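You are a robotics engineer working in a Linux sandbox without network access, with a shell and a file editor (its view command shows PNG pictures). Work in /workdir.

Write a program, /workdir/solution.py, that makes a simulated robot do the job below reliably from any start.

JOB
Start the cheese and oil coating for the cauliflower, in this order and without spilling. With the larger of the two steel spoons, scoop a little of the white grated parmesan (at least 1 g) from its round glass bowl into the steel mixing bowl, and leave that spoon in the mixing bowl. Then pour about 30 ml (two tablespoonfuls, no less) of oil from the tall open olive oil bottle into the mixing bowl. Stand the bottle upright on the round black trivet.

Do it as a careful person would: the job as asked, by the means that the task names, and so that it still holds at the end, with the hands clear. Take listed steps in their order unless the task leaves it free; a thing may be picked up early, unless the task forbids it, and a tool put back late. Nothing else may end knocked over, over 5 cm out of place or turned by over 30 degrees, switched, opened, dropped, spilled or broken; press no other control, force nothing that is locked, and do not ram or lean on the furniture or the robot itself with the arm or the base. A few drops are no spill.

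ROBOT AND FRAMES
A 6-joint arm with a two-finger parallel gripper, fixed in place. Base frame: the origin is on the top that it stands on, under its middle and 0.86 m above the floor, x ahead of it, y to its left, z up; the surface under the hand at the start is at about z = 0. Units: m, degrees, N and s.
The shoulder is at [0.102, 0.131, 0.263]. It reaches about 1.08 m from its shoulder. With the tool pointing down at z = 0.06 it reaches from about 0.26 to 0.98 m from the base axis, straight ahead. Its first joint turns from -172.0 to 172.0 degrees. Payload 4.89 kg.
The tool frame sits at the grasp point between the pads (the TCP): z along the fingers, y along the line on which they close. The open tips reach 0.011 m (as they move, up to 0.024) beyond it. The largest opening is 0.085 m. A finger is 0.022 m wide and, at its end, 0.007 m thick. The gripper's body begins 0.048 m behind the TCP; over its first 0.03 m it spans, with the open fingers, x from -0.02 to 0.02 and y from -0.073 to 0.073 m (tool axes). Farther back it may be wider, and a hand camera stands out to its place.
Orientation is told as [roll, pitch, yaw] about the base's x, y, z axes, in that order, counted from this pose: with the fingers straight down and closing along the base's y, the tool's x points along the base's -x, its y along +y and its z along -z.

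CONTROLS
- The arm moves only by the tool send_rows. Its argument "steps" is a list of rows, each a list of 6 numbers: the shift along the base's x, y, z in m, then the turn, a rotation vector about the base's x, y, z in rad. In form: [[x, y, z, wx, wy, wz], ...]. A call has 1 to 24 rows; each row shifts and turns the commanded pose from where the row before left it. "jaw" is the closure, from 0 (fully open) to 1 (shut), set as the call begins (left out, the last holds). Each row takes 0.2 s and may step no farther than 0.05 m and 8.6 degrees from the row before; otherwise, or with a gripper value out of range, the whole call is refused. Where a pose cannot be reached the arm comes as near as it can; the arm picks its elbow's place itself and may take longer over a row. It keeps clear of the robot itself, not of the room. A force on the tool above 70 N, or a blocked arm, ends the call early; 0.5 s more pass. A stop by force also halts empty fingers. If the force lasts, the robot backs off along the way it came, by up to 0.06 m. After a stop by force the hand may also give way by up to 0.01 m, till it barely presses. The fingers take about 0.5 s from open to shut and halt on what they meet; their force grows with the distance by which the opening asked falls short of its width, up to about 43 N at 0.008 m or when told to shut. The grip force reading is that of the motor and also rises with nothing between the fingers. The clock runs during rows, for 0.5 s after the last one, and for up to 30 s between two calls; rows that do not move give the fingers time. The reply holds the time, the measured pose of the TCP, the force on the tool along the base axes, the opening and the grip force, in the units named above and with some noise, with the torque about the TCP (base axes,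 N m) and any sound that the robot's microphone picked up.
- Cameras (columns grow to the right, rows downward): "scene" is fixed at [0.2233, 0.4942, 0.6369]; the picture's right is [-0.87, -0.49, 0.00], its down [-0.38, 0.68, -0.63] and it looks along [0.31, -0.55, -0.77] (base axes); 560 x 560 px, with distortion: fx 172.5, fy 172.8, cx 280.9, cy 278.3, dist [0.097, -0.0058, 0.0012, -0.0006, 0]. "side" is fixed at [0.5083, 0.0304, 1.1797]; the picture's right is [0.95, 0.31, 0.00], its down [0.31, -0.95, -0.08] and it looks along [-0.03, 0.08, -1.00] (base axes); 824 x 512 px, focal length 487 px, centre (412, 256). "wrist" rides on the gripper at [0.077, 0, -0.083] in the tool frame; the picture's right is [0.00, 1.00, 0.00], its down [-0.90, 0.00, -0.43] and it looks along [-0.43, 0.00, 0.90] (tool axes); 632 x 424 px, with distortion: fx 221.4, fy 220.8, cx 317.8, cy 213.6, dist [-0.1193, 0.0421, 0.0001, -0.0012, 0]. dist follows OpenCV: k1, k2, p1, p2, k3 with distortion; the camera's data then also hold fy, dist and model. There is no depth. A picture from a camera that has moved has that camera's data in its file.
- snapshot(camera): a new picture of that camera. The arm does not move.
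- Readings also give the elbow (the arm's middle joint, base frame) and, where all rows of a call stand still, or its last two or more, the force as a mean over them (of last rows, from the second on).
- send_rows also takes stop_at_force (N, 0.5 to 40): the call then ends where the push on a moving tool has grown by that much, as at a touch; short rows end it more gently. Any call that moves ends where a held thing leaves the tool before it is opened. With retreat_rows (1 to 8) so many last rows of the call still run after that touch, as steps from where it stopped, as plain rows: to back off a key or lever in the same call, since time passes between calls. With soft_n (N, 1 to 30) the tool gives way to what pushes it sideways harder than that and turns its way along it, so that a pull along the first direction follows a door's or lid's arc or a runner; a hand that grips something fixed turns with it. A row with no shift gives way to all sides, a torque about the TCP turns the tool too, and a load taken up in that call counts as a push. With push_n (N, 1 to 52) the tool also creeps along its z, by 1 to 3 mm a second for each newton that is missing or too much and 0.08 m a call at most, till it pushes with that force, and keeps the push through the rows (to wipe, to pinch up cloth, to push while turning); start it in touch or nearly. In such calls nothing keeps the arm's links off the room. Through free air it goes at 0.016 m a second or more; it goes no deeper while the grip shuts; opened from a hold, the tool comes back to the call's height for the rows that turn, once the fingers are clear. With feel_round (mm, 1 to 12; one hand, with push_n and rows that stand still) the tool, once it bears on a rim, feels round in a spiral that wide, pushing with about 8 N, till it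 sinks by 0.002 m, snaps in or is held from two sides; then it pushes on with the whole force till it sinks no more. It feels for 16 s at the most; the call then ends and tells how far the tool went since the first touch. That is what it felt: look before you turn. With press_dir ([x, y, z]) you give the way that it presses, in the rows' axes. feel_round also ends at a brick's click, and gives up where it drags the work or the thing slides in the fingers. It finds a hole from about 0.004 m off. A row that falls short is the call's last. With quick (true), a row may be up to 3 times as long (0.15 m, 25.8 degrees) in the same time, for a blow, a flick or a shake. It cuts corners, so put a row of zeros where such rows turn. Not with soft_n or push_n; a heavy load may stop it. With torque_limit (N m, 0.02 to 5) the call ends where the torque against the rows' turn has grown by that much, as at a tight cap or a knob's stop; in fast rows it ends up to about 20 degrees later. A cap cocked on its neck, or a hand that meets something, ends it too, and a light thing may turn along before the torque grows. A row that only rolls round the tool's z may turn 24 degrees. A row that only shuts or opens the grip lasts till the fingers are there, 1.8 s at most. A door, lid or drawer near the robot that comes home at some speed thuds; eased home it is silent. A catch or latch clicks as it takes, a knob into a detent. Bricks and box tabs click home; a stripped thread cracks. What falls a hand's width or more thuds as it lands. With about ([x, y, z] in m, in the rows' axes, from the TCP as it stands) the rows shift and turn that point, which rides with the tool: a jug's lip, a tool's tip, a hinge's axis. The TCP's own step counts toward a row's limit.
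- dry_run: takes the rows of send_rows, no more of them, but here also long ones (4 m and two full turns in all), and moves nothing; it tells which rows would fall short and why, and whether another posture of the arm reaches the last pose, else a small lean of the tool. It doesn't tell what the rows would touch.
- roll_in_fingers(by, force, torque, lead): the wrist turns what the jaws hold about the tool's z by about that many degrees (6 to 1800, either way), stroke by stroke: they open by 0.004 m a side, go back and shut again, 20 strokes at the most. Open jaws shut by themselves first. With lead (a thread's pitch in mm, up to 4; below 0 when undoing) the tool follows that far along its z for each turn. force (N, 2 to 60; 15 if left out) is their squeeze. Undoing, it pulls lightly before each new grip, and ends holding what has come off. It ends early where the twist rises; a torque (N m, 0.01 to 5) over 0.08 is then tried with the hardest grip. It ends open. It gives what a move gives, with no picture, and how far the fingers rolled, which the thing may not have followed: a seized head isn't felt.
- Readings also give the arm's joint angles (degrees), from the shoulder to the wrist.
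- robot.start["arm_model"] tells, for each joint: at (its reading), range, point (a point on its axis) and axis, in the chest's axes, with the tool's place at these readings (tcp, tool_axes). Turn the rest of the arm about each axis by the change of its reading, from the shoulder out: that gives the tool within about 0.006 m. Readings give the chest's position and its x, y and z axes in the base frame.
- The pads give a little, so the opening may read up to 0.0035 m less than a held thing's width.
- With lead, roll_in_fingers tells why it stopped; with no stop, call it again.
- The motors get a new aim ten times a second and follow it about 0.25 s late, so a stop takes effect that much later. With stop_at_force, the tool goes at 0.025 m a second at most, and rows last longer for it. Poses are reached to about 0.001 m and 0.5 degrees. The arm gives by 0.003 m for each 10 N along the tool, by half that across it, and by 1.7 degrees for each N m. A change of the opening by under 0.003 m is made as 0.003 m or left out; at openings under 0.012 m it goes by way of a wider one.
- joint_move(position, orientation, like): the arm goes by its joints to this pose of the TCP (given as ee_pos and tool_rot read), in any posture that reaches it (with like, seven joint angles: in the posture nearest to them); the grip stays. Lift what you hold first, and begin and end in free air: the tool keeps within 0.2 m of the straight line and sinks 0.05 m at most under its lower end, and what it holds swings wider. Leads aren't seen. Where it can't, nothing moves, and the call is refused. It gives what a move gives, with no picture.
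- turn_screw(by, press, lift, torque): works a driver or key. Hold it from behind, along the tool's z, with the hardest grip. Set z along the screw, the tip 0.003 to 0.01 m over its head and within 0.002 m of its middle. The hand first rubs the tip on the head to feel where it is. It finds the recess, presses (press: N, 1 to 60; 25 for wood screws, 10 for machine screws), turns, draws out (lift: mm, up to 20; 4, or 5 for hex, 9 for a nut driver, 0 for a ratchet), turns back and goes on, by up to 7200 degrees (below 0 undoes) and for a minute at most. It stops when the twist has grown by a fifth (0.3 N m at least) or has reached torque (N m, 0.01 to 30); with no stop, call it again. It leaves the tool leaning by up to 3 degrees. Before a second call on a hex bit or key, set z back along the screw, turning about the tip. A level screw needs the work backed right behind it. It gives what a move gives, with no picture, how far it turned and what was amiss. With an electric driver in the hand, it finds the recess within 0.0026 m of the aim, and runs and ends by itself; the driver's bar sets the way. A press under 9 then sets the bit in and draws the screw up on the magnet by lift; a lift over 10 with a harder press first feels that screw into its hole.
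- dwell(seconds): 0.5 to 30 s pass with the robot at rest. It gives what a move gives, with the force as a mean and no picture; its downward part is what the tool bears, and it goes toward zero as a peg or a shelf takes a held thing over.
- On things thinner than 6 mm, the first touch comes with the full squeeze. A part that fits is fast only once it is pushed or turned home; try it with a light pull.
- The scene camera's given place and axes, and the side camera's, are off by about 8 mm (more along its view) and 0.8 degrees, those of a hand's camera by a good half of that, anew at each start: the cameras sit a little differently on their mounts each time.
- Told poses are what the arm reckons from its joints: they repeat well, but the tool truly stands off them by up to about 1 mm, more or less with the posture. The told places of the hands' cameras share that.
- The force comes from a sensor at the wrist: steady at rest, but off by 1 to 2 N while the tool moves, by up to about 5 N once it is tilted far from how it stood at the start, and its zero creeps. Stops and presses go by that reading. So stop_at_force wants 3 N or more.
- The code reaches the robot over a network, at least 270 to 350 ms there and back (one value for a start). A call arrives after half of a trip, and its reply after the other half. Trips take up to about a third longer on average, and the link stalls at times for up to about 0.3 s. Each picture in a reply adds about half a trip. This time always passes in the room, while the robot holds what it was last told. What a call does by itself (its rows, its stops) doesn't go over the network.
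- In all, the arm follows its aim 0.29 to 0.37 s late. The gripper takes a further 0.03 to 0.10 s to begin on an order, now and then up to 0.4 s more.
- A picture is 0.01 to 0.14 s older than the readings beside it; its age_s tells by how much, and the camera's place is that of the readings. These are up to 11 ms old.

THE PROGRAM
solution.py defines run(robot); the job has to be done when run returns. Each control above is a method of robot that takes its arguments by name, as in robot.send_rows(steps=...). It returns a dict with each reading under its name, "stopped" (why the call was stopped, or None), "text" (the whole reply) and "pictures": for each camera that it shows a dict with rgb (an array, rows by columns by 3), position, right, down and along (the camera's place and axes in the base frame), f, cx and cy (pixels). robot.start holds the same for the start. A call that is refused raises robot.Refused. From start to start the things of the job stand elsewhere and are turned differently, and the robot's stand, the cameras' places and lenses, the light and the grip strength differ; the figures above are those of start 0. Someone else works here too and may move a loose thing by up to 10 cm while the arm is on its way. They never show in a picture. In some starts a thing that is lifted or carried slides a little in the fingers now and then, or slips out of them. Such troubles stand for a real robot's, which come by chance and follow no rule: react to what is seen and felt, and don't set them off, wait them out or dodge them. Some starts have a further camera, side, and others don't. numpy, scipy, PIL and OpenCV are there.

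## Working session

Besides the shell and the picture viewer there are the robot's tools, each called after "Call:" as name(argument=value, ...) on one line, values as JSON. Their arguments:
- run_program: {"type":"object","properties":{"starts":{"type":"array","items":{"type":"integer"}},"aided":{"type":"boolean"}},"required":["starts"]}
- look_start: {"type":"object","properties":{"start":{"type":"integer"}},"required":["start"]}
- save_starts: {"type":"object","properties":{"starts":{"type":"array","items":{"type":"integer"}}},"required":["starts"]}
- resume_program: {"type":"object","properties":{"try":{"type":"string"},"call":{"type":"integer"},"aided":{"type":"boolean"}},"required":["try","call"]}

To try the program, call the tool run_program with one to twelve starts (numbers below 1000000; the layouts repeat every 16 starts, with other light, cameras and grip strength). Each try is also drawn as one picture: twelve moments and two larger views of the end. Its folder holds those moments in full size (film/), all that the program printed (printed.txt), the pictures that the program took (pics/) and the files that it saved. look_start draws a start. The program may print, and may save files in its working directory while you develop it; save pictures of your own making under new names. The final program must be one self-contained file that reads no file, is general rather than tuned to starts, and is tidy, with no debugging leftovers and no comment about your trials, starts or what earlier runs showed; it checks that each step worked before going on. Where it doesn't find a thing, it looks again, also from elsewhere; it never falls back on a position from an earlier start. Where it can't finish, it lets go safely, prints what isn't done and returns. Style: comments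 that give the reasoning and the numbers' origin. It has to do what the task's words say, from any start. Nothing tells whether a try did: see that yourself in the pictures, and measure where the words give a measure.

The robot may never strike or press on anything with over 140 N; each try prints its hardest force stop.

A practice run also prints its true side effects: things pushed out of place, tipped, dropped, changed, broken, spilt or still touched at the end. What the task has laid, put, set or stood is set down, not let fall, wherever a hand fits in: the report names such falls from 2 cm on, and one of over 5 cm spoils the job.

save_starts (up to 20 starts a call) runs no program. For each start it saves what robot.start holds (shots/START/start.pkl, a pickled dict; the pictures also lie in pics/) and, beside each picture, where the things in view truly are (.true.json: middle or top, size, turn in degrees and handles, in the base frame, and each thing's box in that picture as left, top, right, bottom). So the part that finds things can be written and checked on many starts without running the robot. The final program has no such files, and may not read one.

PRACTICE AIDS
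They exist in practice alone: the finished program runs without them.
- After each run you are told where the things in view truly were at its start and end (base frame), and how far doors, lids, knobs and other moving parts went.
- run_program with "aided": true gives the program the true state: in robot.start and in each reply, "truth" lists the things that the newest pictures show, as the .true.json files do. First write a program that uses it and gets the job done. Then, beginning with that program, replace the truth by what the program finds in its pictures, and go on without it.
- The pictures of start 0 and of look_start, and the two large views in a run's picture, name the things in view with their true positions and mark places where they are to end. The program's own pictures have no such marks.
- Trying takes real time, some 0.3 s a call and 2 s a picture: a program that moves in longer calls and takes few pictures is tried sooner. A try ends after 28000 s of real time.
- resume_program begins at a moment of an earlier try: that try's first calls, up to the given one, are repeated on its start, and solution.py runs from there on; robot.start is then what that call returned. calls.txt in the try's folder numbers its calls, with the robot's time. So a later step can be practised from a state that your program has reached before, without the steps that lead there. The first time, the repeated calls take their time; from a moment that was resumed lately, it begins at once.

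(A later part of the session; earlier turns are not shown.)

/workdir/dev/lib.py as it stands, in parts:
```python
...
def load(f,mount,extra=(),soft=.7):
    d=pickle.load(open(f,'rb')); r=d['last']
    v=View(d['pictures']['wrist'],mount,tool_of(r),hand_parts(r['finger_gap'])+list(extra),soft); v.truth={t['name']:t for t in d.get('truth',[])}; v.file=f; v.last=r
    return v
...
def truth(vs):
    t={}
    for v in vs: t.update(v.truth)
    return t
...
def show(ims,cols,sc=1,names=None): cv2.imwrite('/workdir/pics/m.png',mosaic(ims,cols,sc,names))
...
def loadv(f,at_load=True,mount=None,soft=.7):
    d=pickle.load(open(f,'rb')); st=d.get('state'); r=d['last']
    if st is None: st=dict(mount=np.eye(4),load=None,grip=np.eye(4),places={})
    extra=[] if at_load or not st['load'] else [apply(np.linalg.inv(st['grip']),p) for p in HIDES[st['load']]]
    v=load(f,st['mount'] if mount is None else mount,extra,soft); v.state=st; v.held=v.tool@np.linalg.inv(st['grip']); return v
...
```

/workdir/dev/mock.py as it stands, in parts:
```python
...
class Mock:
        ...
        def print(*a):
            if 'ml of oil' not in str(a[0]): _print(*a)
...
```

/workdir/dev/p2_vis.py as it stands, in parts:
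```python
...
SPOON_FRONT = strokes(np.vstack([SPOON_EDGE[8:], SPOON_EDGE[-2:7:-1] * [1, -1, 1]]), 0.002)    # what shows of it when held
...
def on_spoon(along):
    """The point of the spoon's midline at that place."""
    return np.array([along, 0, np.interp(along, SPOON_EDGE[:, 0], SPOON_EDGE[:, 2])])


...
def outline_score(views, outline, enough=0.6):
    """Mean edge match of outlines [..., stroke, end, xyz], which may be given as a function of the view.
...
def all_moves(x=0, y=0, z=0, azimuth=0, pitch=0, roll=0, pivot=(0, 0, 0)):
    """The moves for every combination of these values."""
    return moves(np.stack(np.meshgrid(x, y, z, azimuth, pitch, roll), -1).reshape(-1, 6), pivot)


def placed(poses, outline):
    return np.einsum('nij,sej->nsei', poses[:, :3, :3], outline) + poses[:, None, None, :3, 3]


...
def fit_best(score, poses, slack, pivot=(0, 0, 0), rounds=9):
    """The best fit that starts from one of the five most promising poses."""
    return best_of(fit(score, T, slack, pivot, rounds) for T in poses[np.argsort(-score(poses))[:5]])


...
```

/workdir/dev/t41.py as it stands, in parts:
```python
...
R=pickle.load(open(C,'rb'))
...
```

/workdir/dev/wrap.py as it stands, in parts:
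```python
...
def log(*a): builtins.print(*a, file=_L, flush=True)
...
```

```bash
cd /workdir/dev; cat > r1.py <<'E'
from lib import *
D=pickle.load(open('/tmp/heaps.pkl','rb'))
out=[]
for x in D:
    if x['st']=='dumped': continue
    v=loadv(x['f'],soft=1.2); t=v.truth.get('spoon')
    if not t: continue
    T=x['T']; pitch=Rotation.from_matrix(T[:3,:3]).as_euler('ZYX',degrees=True)[1]
    if abs(pitch)>6: continue
    if t.get('tilt',0)<7 and np.random.rand()>.15: continue
    pads=on_spoon(-.012)
    sc=lambda poses: outline_score([v], placed(poses, SPOON_FRONT))
    T2,s2=fit_best(sc,T@all_moves(roll=np.arange(-30,31,3),pivot=pads),[0.001, 0.0005, 0, 0.3, 0.8, 3], pads, rounds=6)
    e=Rotation.from_matrix(T2[:3,:3]).as_euler('ZYX',degrees=True)
    print('%s/%s %s est %.0f,%.0f true %s s %.2f>%.2f'%(x['run'][-3:],x['n'],x['st'][0],e[1],e[2],t.get('tilt'),sc(T[None])[0],s2),end=' | ',flush=True)
E
python3 r1.py
```

```text
258/v058 e est 1,-17 true 13 s 0.62>0.63 | 259/v041 e est 0,10 true 3 s 0.55>0.55 | 259/v059 f est 4,10 true 7 s 0.28>0.31 | 260/v076 e est 1,-18 true 13 s 0.52>0.54 | 260/v164 f est 5,5 true 4 s 0.37>0.39 | 261/v078 e est 1,18 true 16 s 0.65>0.68 | 261/v083 e est -0,-6 true 7 s 0.43>0.43 | 261/v087 e est 1,8 true 7 s 0.45>0.46 | 261/v121 e est -1,-5 true 9 s 0.44>0.44 | 261/v125 e est 1,-1 true 8 s 0.41>0.41 | 261/v129 f est 0,-0 true 9 s 0.43>0.43 | 261/v149 e est 2,5 true 56 s 0.25>0.27 | 261/v185 e est 0,-18 true 13 s 0.43>0.51 | 261/v189 e est -0,-5 true 18 s 0.35>0.38 | 262/v048 e est -1,-1 true 3 s 0.48>0.49 | 262/v063 f est -1,-6 true 4 s 0.38>0.40 | 265/v039 e est 1,12 true 3 s 0.52>0.54 | 265/v047 e est 1,-6 true 3 s 0.51>0.52 | 266/v060 f est -1,9 true 1 s 0.48>0.49 | 267/v059 f est -1,12 true 1 s 0.37>0.37 | 292/v055 e est 0,-5 true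 2 s 0.45>0.47 | 293/v039 e est 2,-5 true 0 s 0.52>0.53 | 293/v044 e est 0,-7 true 1 s 0.47>0.50 | 293/v060 f est 0,-9 true 2 s 0.30>0.32 | 294/v057 e est 1,-8 true 2 s 0.53>0.54 | 294/v090 e est 1,4 true 3 s 0.44>0.45 | 294/v155 f est 1,-9 true 3 s 0.34>0.38 | 294/v222 f est -2,8 true 4 s 0.36>0.39 | 294/v225 f est -1,-11 true 4 s 0.42>0.44 | 294/v232 f est 0,11 true 4 s 0.37>0.39 | 295/v095 e est 0,15 true 17 s 0.54>0.55 | 295/v099 e est 1,13 true 15 s 0.52>0.56 | 295/v103 e est 2,2 true 14 s 0.45>0.46 | 295/v107 f est -5,13 true 15 s 0.32>0.37 | 295/v111 f est -1,-13 true 19 s 0.33>0.34 | 296/v044 e est 1,-7 true 10 s 0.42>0.44 | 296/v048 e est 0,9 true 10 s 0.48>0.53 | 296/v052 f est -0,0 true 10 s 0.43>0.43 | 296/v056 f est -0,0 true 10 s 0.39>0.39 | 296/v059 f est -1,1 true 10 s 0.40>0.40 | 296/v063 f est 0,6 true 10 s 0.43>0.43 | 296/v071 e est 2,5 true 10 s 0.48>0.48 | 296/v075 e est -2,10 true 10 s 0.54>0.56 | 296/v087 f est 6,11 true 13 s 0.32>0.41 | 298/v055 f est 0,8 true 7 s 0.29>0.31 | 300/v045 e est 0,-1 true 2 s 0.60>0.60 | 300/v058 f est 1,8 true 5 s 0.38>0.38 | 301/v073 e est 1,5 true 9 s 0.61>0.62 | 301/v090 f est 3,6 true 7 s 0.30>0.31 | 301/v106 e est 0,5 true 2 s 0.46>0.47 | 302/v057 f est 2,-3 true 1 s 0.39>0.40 | 226/v072 e est 3,-20 true 14 s 0.43>0.55 | 226/v076 e est 1,-18 true 14 s 0.46>0.60 | 226/v080 e est -1,0 true 15 s 0.43>0.43 | 226/v084 f est -1,-7 true 17 s 0.43>0.46 | 226/v088 f est 4,-21 true 17 s 0.34>0.41 | 226/v092 f est -0,-27 true 17 s 0.31>0.38 | 227/v073 e est 4,12 true 14 s 0.52>0.57 | 228/v162 e est -1,-7 true 7 s 0.52>0.55 | 228/v171 f est -2,0 true 8 s 0.49>0.49 | 228/v183 f est -3,12 true 8 s 0.47>0.48 | 228/v209 f est 2,7 true 7 s 0.35>0.37 | 228/v213 f est 0,10 true 8 s 0.44>0.46 | 228/v217 f est -0,-1 true 8 s 0.41>0.44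 | 228/v221 f est -1,9 true 8 s 0.40>0.43 | 228/v225 f est 1,-3 true 7 s 0.43>0.44 | 228/v229 f est 1,-4 true 8 s 0.41>0.42 | 228/v234 f est 0,0 true 9 s 0.43>0.43 | 228/v238 f est -2,-2 true 9 s 0.40>0.40 | 230/v053 f est 1,-1 true 2 s 0.42>0.42 | 230/v065 f est -1,4 true 2 s 0.39>0.40 | 230/v138 f est -0,-0 true 7 s 0.36>0.36 | 230/v146 f est -1,2 true 7 s 0.38>0.39 | 232/v041 e est 1,-7 true 1 s 0.51>0.53 | 232/v067 f est 1,8 true 2 s 0.48>0.50 | 232/v079 f est 1,5 true 2 s 0.43>0.44 | 233/v239 e est 4,-17 true 10 s 0.52>0.52 | 233/v252 f est -0,-0 true 7 s 0.51>0.52 | 233/v328 e est -1,-22 true 14 s 0.34>0.51 | 234/v041 e est 0,-7 true 2 s 0.57>0.58 | 234/v049 e est -0,-7 true 2 s 0.56>0.57 | 234/v074 f est -1,-6 true 4 s 0.54>0.55 | 235/v044 e est -1,-6 true 2 s 0.53>0.55 | 235/v056 f est -0,12 true 2 s 0.39>0.41 | 235/v065 f est 0,11 true 2 s 0.52>0.53 | 236/v111 e est -0,18 true 17 s 0.48>0.56 | 236/v115 e est -1,17 true 17 s 0.50>0.61 | 236/v120 e est -1,-4 true 17 s 0.44>0.45 | 239/v238 f est -1,-7 true 2 s 0.50>0.52 | 239/v345 e est -3,-0 true 14 s 0.33>0.34 | 239/v349 f est -3,-1 true 4 s 0.36>0.40 | 239/v362 f est 0,2 true 3 s 0.46>0.47 | 
```

```bash
cd /workdir/dev; cat > r2.py <<'E'
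from lib import *
D=pickle.load(open('/tmp/heaps.pkl','rb'))
ims=[];nm=[];R=[]
for x in D:
    if x['st']!='empty' or x['old']>.002: continue
    d=pickle.load(open(x['f'],'rb')); t={t['name']:t for t in d.get('truth',[])}.get('spoon')
    if not t: continue
    e=Rotation.from_matrix(x['T'][:3,:3]).as_euler('ZYX',degrees=True)
    if abs(e[1])>5: continue
    b=np.log(x['im'].mean(-1)+10.); rows=slice(int((.064-.03)/.0005),int((.082-.03)/.0005))
    p=gaussian_filter1d(b[rows].mean(0),2); ridge=np.minimum(np.roll(p,8),np.roll(p,-8))-p; ridge[:34]=ridge[-34:]=-9
    k=np.argmax(ridge); y=(k-60)/2
    R.append((t.get('tilt',0),e[2],y,ridge[k],x['run'][-3:]+x['n'],x))
R.sort(key=lambda r:r[0])
for tl in sorted({r[0] for r in R}): print(tl,' '.join('%.1f%s'%(r[2],('(r%.0f)'%r[1] if abs(r[1])>3 else '')+('?' if r[3]<.2 else '')) for r in R if r[0]==tl))
L=[r for r in R if r[0]>=7][:36]+sorted([r for r in R if r[0]<7],key=lambda r:-abs(r[2]))[:12]
show([r[5]['im'][::-1,::-1,::-1].copy() for r in L],12,1,['%d %.1f'%(r[0],r[2]) for r in L])
E
python3 r2.py
```

```text
0 0.5 -12.5 -13.0 -13.0 0.0 -0.5 -13.0 -13.0 -13.0 13.0 0.5
1 0.0 -1.0 0.5 3.5 0.0 0.5 -0.5 0.0 2.5 1.5 -3.0 0.0 -3.0(r-9) -2.0 -13.0 -0.5 -13.0 1.5 0.0 -0.5 -13.0 -13.0 -12.0? -0.5 3.5 -0.5 -3.0 -12.5 2.0 -1.0 -0.5 2.5 1.5 0.0 0.0 -0.5
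2 2.5(r9) 2.0 -2.0 -0.5 -1.0 13.0 -12.5 0.0 0.0 2.0 1.0 -0.5 -1.0 -0.5 0.5 -1.0 0.0 0.0 2.0 1.0 -12.5 0.0 -1.5 2.5
3 1.5 0.5 3.5 13.0 1.0 0.5 -3.5 -0.5 -0.5 -2.0 5.0? 0.0 2.0 1.0 -0.5 -1.0 -1.0 -0.5 -0.5 -2.0 1.0 1.5 -1.0 -0.5 -0.5 2.0 1.0 3.0 0.0 -0.5 -1.0 -1.0 8.0? -0.5 -0.5 -0.5 0.0
4 1.5 13.0 0.0 -11.5 -1.5 -3.5
5 0.0 -2.5 0.0 -0.5
6 -13.0 1.0 -1.5 13.0 -1.5 3.0
7 -2.5 -2.0 -1.5
9 -12.0(r9)
10 -3.5 -3.5 0.0 -1.0 2.0(r-14)
13 1.5(r-9) -1.0(r-9) 3.0
14 -2.0 -13.0 -13.0? -1.0 -13.0?
15 -0.5 -2.0
16 13.0(r9)
17 13.0(r7) 13.0 -1.5 -5.0
18 8.0?
56 2.5?
```

View /workdir/pics/m.png

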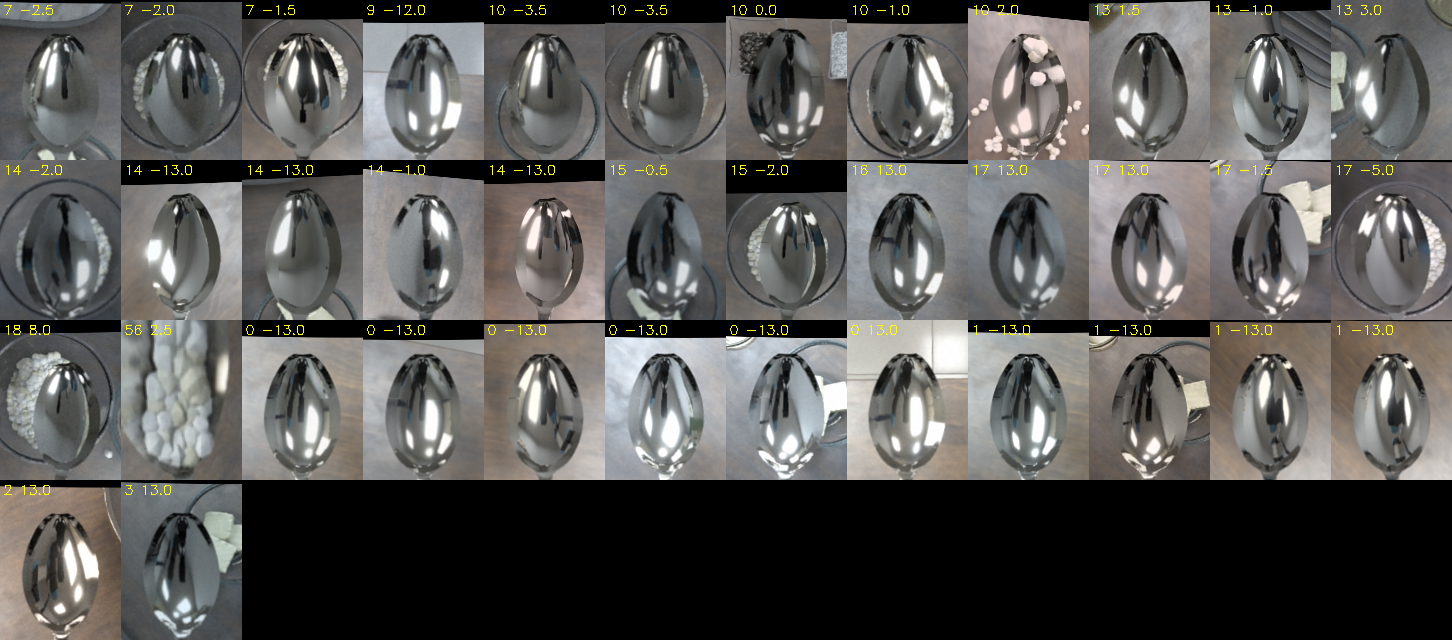

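```bash
cd /workdir; wc -l dev/p1_arm.py dev/p2_vis.py dev/p3_job.py; ls runs | tail -5
```

```text
  270 dev/p1_arm.py
  672 dev/p2_vis.py
  832 dev/p3_job.py
 1774 total
023_start299
023_start300
023_start301
023_start302
023_start303
```

```bash
cd /workdir/dev; cat p1_arm.py
```

```text
from contextlib import suppress
from copy import copy
from itertools import combinations, product

import cv2
import numpy as np
from scipy.ndimage import gaussian_filter1d, maximum_filter1d
from scipy.optimize import least_squares
from scipy.spatial.transform import Rotation


class Trouble(Exception):
    """A step did not work out; the message says what was seen or felt."""


class Mishap(Trouble):
    """A thing slipped or is not where it was: worth another look and another attempt."""


class NoRoom(Trouble):
    """A move was not begun, because the arm has no clear way for it."""


# ---------------------------------------------------------------- geometry

X, Y, UP = np.eye(3)
TOOL_AT_ZERO = np.diag([-1.0, 1.0, -1.0])     # the tool's axes where tool_rot reads 0, 0, 0


def sin(degrees):
    return np.sin(np.radians(degrees))


def cos(degrees):
    return np.cos(np.radians(degrees))


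def wrap(degrees, period=360.0):
    return (degrees + period / 2) % period - period / 2


def heading(azimuth):
    return np.stack([cos(azimuth), sin(azimuth), np.zeros(np.shape(azimuth))], -1)


def azimuth_of(vector):
    return np.degrees(np.arctan2(vector[1], vector[0]))


def flat(point):
    return np.array([point[0], point[1], 0.0])


def tilt_of(T):
    return np.degrees(np.arccos(np.clip(T[2, 2], -1, 1)))


def turn(axis, degrees):
    return Rotation.from_rotvec(np.radians(degrees) * np.asarray(axis, float)).as_matrix()


def pose(position, axes):
    T = np.eye(4)
    T[:3, :3], T[:3, 3] = axes, position
    return T


def shifted(T, by):
    return pose(T[:3, 3] + by, T[:3, :3])


def apply(T, points):
    return points @ T[:3, :3].T + T[:3, 3]


def step_between(A, B):
    """Shift (m) and rotation vector (rad) that lead from pose A to pose B, in base axes."""
    return B[:3, 3] - A[:3, 3], Rotation.from_matrix(B[:3, :3] @ A[:3, :3].T).as_rotvec()


def apart(A, B):
    """Distance (m) and angle (degrees) between two poses."""
    shift, spin = step_between(A, B)
    return np.linalg.norm(shift), np.degrees(np.linalg.norm(spin))


def blend(A, B, share):
    shift, spin = step_between(A, B)
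    return pose(A[:3, 3] + share * shift, Rotation.from_rotvec(share * spin).as_matrix() @ A[:3, :3])


def line(A, B, count=6):
    return [blend(A, B, share) for share in np.linspace(0, 1, count)]


def fingers_down(azimuth, lean=0.0):
    """Tool axes with the fingers leaning toward the azimuth and the camera on the far side from it."""
    return turn(UP, azimuth) @ turn(Y, -lean) @ TOOL_AT_ZERO


def fingers_level(azimuth, dip=0.0):
    """Tool axes with the fingers along the azimuth and dipped, closing sideways, the camera on top."""
    return turn(UP, azimuth) @ turn(Y, dip) @ np.column_stack([UP, -Y, X])


# ---------------------------------------------------------------- the arm

# Link lengths and joint ranges as arm_model gives them (its third joint is a dummy).
SHOULDER = np.array([0.06, 0.0, 0.263])
UPPER_ARM, FOREARM, WRIST_SIDE, WRIST_DROP, HAND = 0.425, 0.392, 0.134, 0.100, 0.242
JOINT_RANGE = np.array([[-170, 170], [-95, 112], [2, 164], [-66, 273], [-170, 170], [-175, 175]])
# The wrist has two postures. With level fingers the usual one hangs the forearm's end 0.1 m
# under the tool, in the table; the flipped one carries it 0.1 m above.
USUAL, FLIPPED = 1, -1
CAMERA = np.array([0.077, 0.0, -0.083])       # tool frame, from the robot's description
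CAMERA_LEAN = 25.5                            # degrees from the tool's z toward the fingers
FULL_OPENING = 0.085
EMPTY = 0.003                                 # the spoon's neck, 4 mm wide, is the thinnest that is held
TIP_REACH = 0.024                             # nearly shut finger tips beyond the TCP
CLUTTER = 0.05                                # dishes and utensils on the table are lower than this


def joints_for(T, posture):
    """The six joint angles for a tool pose, or None where it is out of reach or near a limit."""
    z = T[:3, 2]
    wrist = T[:3, 3] - HAND * z - SHOULDER
    radius = np.hypot(wrist[0], wrist[1])
    if radius < WRIST_SIDE + 0.05:
        return None
    base = azimuth_of(wrist) - np.degrees(np.arcsin(WRIST_SIDE / radius))
    ahead, left = heading(base), heading(base + 90)
    bend = posture * np.degrees(np.arccos(np.clip(z @ left, -1, 1)))
    if not 20 < abs(bend) < 160:              # a stretched wrist is singular
        return None
    swing = np.degrees(np.arctan2(-posture * z[2], posture * z @ ahead))
    drop = sin(swing) * ahead + cos(swing) * UP
    end = wrist - WRIST_SIDE * left - WRIST_DROP * drop
    stretch = (end @ end - UPPER_ARM ** 2 - FOREARM ** 2) / (2 * UPPER_ARM * FOREARM)
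    if abs(stretch) > cos(12):                # so is a stretched elbow
        return None
    elbow = np.degrees(np.arccos(stretch))
    lift = np.degrees(np.arctan2(end @ ahead, end[2])
                      - np.arctan2(FOREARM * sin(elbow), UPPER_ARM + FOREARM * cos(elbow)))
    middle = JOINT_RANGE[3].mean()
    q = np.array([wrap(base), lift, elbow, middle + wrap(lift + elbow + 90 - swing - middle), bend,
                  np.degrees(np.arctan2(T[:3, 0] @ np.cross(drop, z), -T[:3, 0] @ drop))])
    return q if np.all(q > JOINT_RANGE[:, 0] + 4) and np.all(q < JOINT_RANGE[:, 1] - 4) else None


def links(q):
    """The tool's pose for six joint angles, and balls (x, y, z, radius) that wrap forearm and wrist."""
    ahead, left = heading(q[0]), heading(q[0] + 90)
    elbow = SHOULDER + UPPER_ARM * (sin(q[1]) * ahead + cos(q[1]) * UP)
    end = elbow + FOREARM * (sin(q[1] + q[2]) * ahead + cos(q[1] + q[2]) * UP)
    swing = q[1] + q[2] - q[3] + 90
    drop = sin(swing) * ahead + cos(swing) * UP
    z = sin(q[4]) * (cos(swing) * ahead - sin(swing) * UP) + cos(q[4]) * left
    x = -cos(q[5]) * drop + sin(q[5]) * np.cross(drop, z)
    knee = end + WRIST_SIDE * left
    wrist = knee + WRIST_DROP * drop
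    # The housings are 0.08 m thick and their caps stand 0.06 m beyond the axes' crossings.
    centres = [end + share * (elbow - end) for share in (0.15, 0.3, 0.5)]
    centres += [end - 0.025 * left, end + 0.06 * left, knee - 0.025 * drop, knee + 0.04 * drop]
    centres += [wrist + along * z for along in (-0.025, 0.03, 0.08, 0.125)]
    return (pose(wrist + HAND * z, np.column_stack([x, np.cross(z, x), z])),
            np.column_stack([centres, np.full(len(centres), 0.05)]))


def swing(A, B, posture):
    """The tool's path when all joints turn evenly; it cannot wind up a joint or cross the base."""
    start, goal = joints_for(A, posture), joints_for(B, posture)
    if start is None or goal is None:
        return [A, B]
    count = 2 + int(np.abs(goal - start).max() / 5)
    return [A] + [links(q)[0] for q in np.linspace(start, goal, count)[1:-1]] + [B]


def hand_balls(opening):
    """Balls in the tool frame that wrap palm, knuckles, pads and camera."""
    wide = 0.030 + 0.3 * opening              # the knuckles reach 0.073 m when fully open
    fingers = [[0, side * y, z, radius] for side in (-1, 1) for y, z, radius in ((wide, -0.04, 0.022), (opening / 2, 0.005, 0.02))]
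    return np.array(fingers + [[0, 0, -0.082, 0.042], [*CAMERA, 0.026], [0.045, 0, -0.105, 0.025]])


def clearance(balls, posts, floor=CLUTTER):
    """Least gap between balls and the floor height or upright cylinders (x, y, radius, height)."""
    gap = np.min(balls[:, 2] - balls[:, 3]) - floor
    for x, y, radius, height in posts:
        aside = np.maximum(np.hypot(balls[:, 0] - x, balls[:, 1] - y) - radius, 0)
        gap = min(gap, np.min(np.hypot(aside, np.maximum(balls[:, 2] - height, 0)) - balls[:, 3]))
    return gap


def carried(T, balls):
    return np.column_stack([apply(T, balls[:, :3]), balls[:, 3]])


class Arm:
    """Keeps the commanded pose and turns paths of tool poses into calls of send_rows."""

    def __init__(self, robot):
        self.robot, self.holding = robot, False
        self.note(robot.start)
        self.aim = self.tool.copy()

    def note(self, reply):
        self.reply = reply
        axes = Rotation.from_euler('xyz', reply['tool_rot'], degrees=True).as_matrix() @ TOOL_AT_ZERO
        self.tool = pose(reply['ee_pos'], axes)
        self.joints = np.delete(reply['joint angles'], 2)
        self.posture = USUAL if self.joints[4] > 0 else FLIPPED
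        self.gap, self.borne = reply['finger_gap'], -reply.get('mean force', reply['force'])[2]
        return reply

    def rows(self, poses):
        return [np.concatenate(step_between(A, B)).tolist() for A, B in zip([self.aim] + poses, poses)]

    def reaches(self, path):
        """Whether the path keeps clear of the robot's own mast and shoulder, by a dry run of up to 24 rows."""
        picks = np.unique(np.linspace(0, len(path) - 1, 24).round().astype(int))
        return 'would fall short' not in self.robot.dry_run(steps=self.rows([path[i] for i in picks]))

    def send(self, poses, **options):
        """One call with a row for each pose. Tells whether it ran through and the tool arrived."""
        stopped = self.note(self.robot.send_rows(steps=self.rows(poses), **options))['stopped']
        distance, angle = apart(self.tool, poses[-1])
        arrived = not stopped and distance < 0.008 and angle < 3
        self.aim = (poses[-1] if arrived else self.tool).copy()
        if self.holding and (self.gap < EMPTY or 'left the tool' in (stopped or '')):
            raise Mishap('the held thing slipped out of the fingers')
        return arrived

    def follow(self, path, speed=0.2, spin=38.0, **options):
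        """Pass through the poses at up to speed (m/s) and spin (degrees/s).

        The arm rests between calls, so each call eases in and out by itself.
        """
        path = [self.aim] + list(path)
        spans = np.array([apart(A, B) for A, B in zip(path, path[1:])]) / [speed, spin]
        clock = np.concatenate([[0], np.cumsum(spans.max(1) + 1e-6)])
        calls = int(np.ceil(clock[-1] / 4.2))             # 24 rows of 0.2 s, less the easing
        for call in range(calls):
            count = int(np.ceil(clock[-1] / calls / 0.2)) + 2
            pace = np.minimum(np.minimum(np.arange(count), np.arange(count)[::-1]) + 1, 3)
            times = (call + np.cumsum(pace) / pace.sum()) * clock[-1] / calls
            places = np.interp(times, clock, np.arange(len(path)))
            starts = np.minimum(places.astype(int), len(path) - 2)
            if not self.send([blend(path[i], path[i + 1], at - i) for i, at in zip(starts, places)], **options):
                return False
        return True

    def go(self, path, speed=0.2, spin=38.0, **options):
        if not self.follow(path, speed, spin, **options):
            raise Trouble(f"the arm did not arrive ({self.reply['stopped'] or 'it fell short'})")

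    def grip(self, opening):
        """Set the fingers; an opening of 0 squeezes with all their force."""
        self.send([self.aim] * 2, jaw=float(np.clip(1 - opening / FULL_OPENING, 0, 1)))

    def change_posture(self, T, posture):
        angles = np.degrees(Rotation.from_matrix(T[:3, :3] @ TOOL_AT_ZERO.T).as_euler('xyz'))
        self.note(self.robot.joint_move(position=T[:3, 3].tolist(), orientation=angles.tolist(),
                                        like=np.insert(joints_for(T, posture), 2, 0).tolist()))
        arrived = apart(self.tool, T)[0] < 0.008 and self.posture == posture
        self.aim = (T if arrived else self.tool).copy()
        if not arrived:
            raise Trouble('the wrist did not turn over')

    def rest(self, seconds):
        self.send([self.aim] * round(seconds / 0.2))
```

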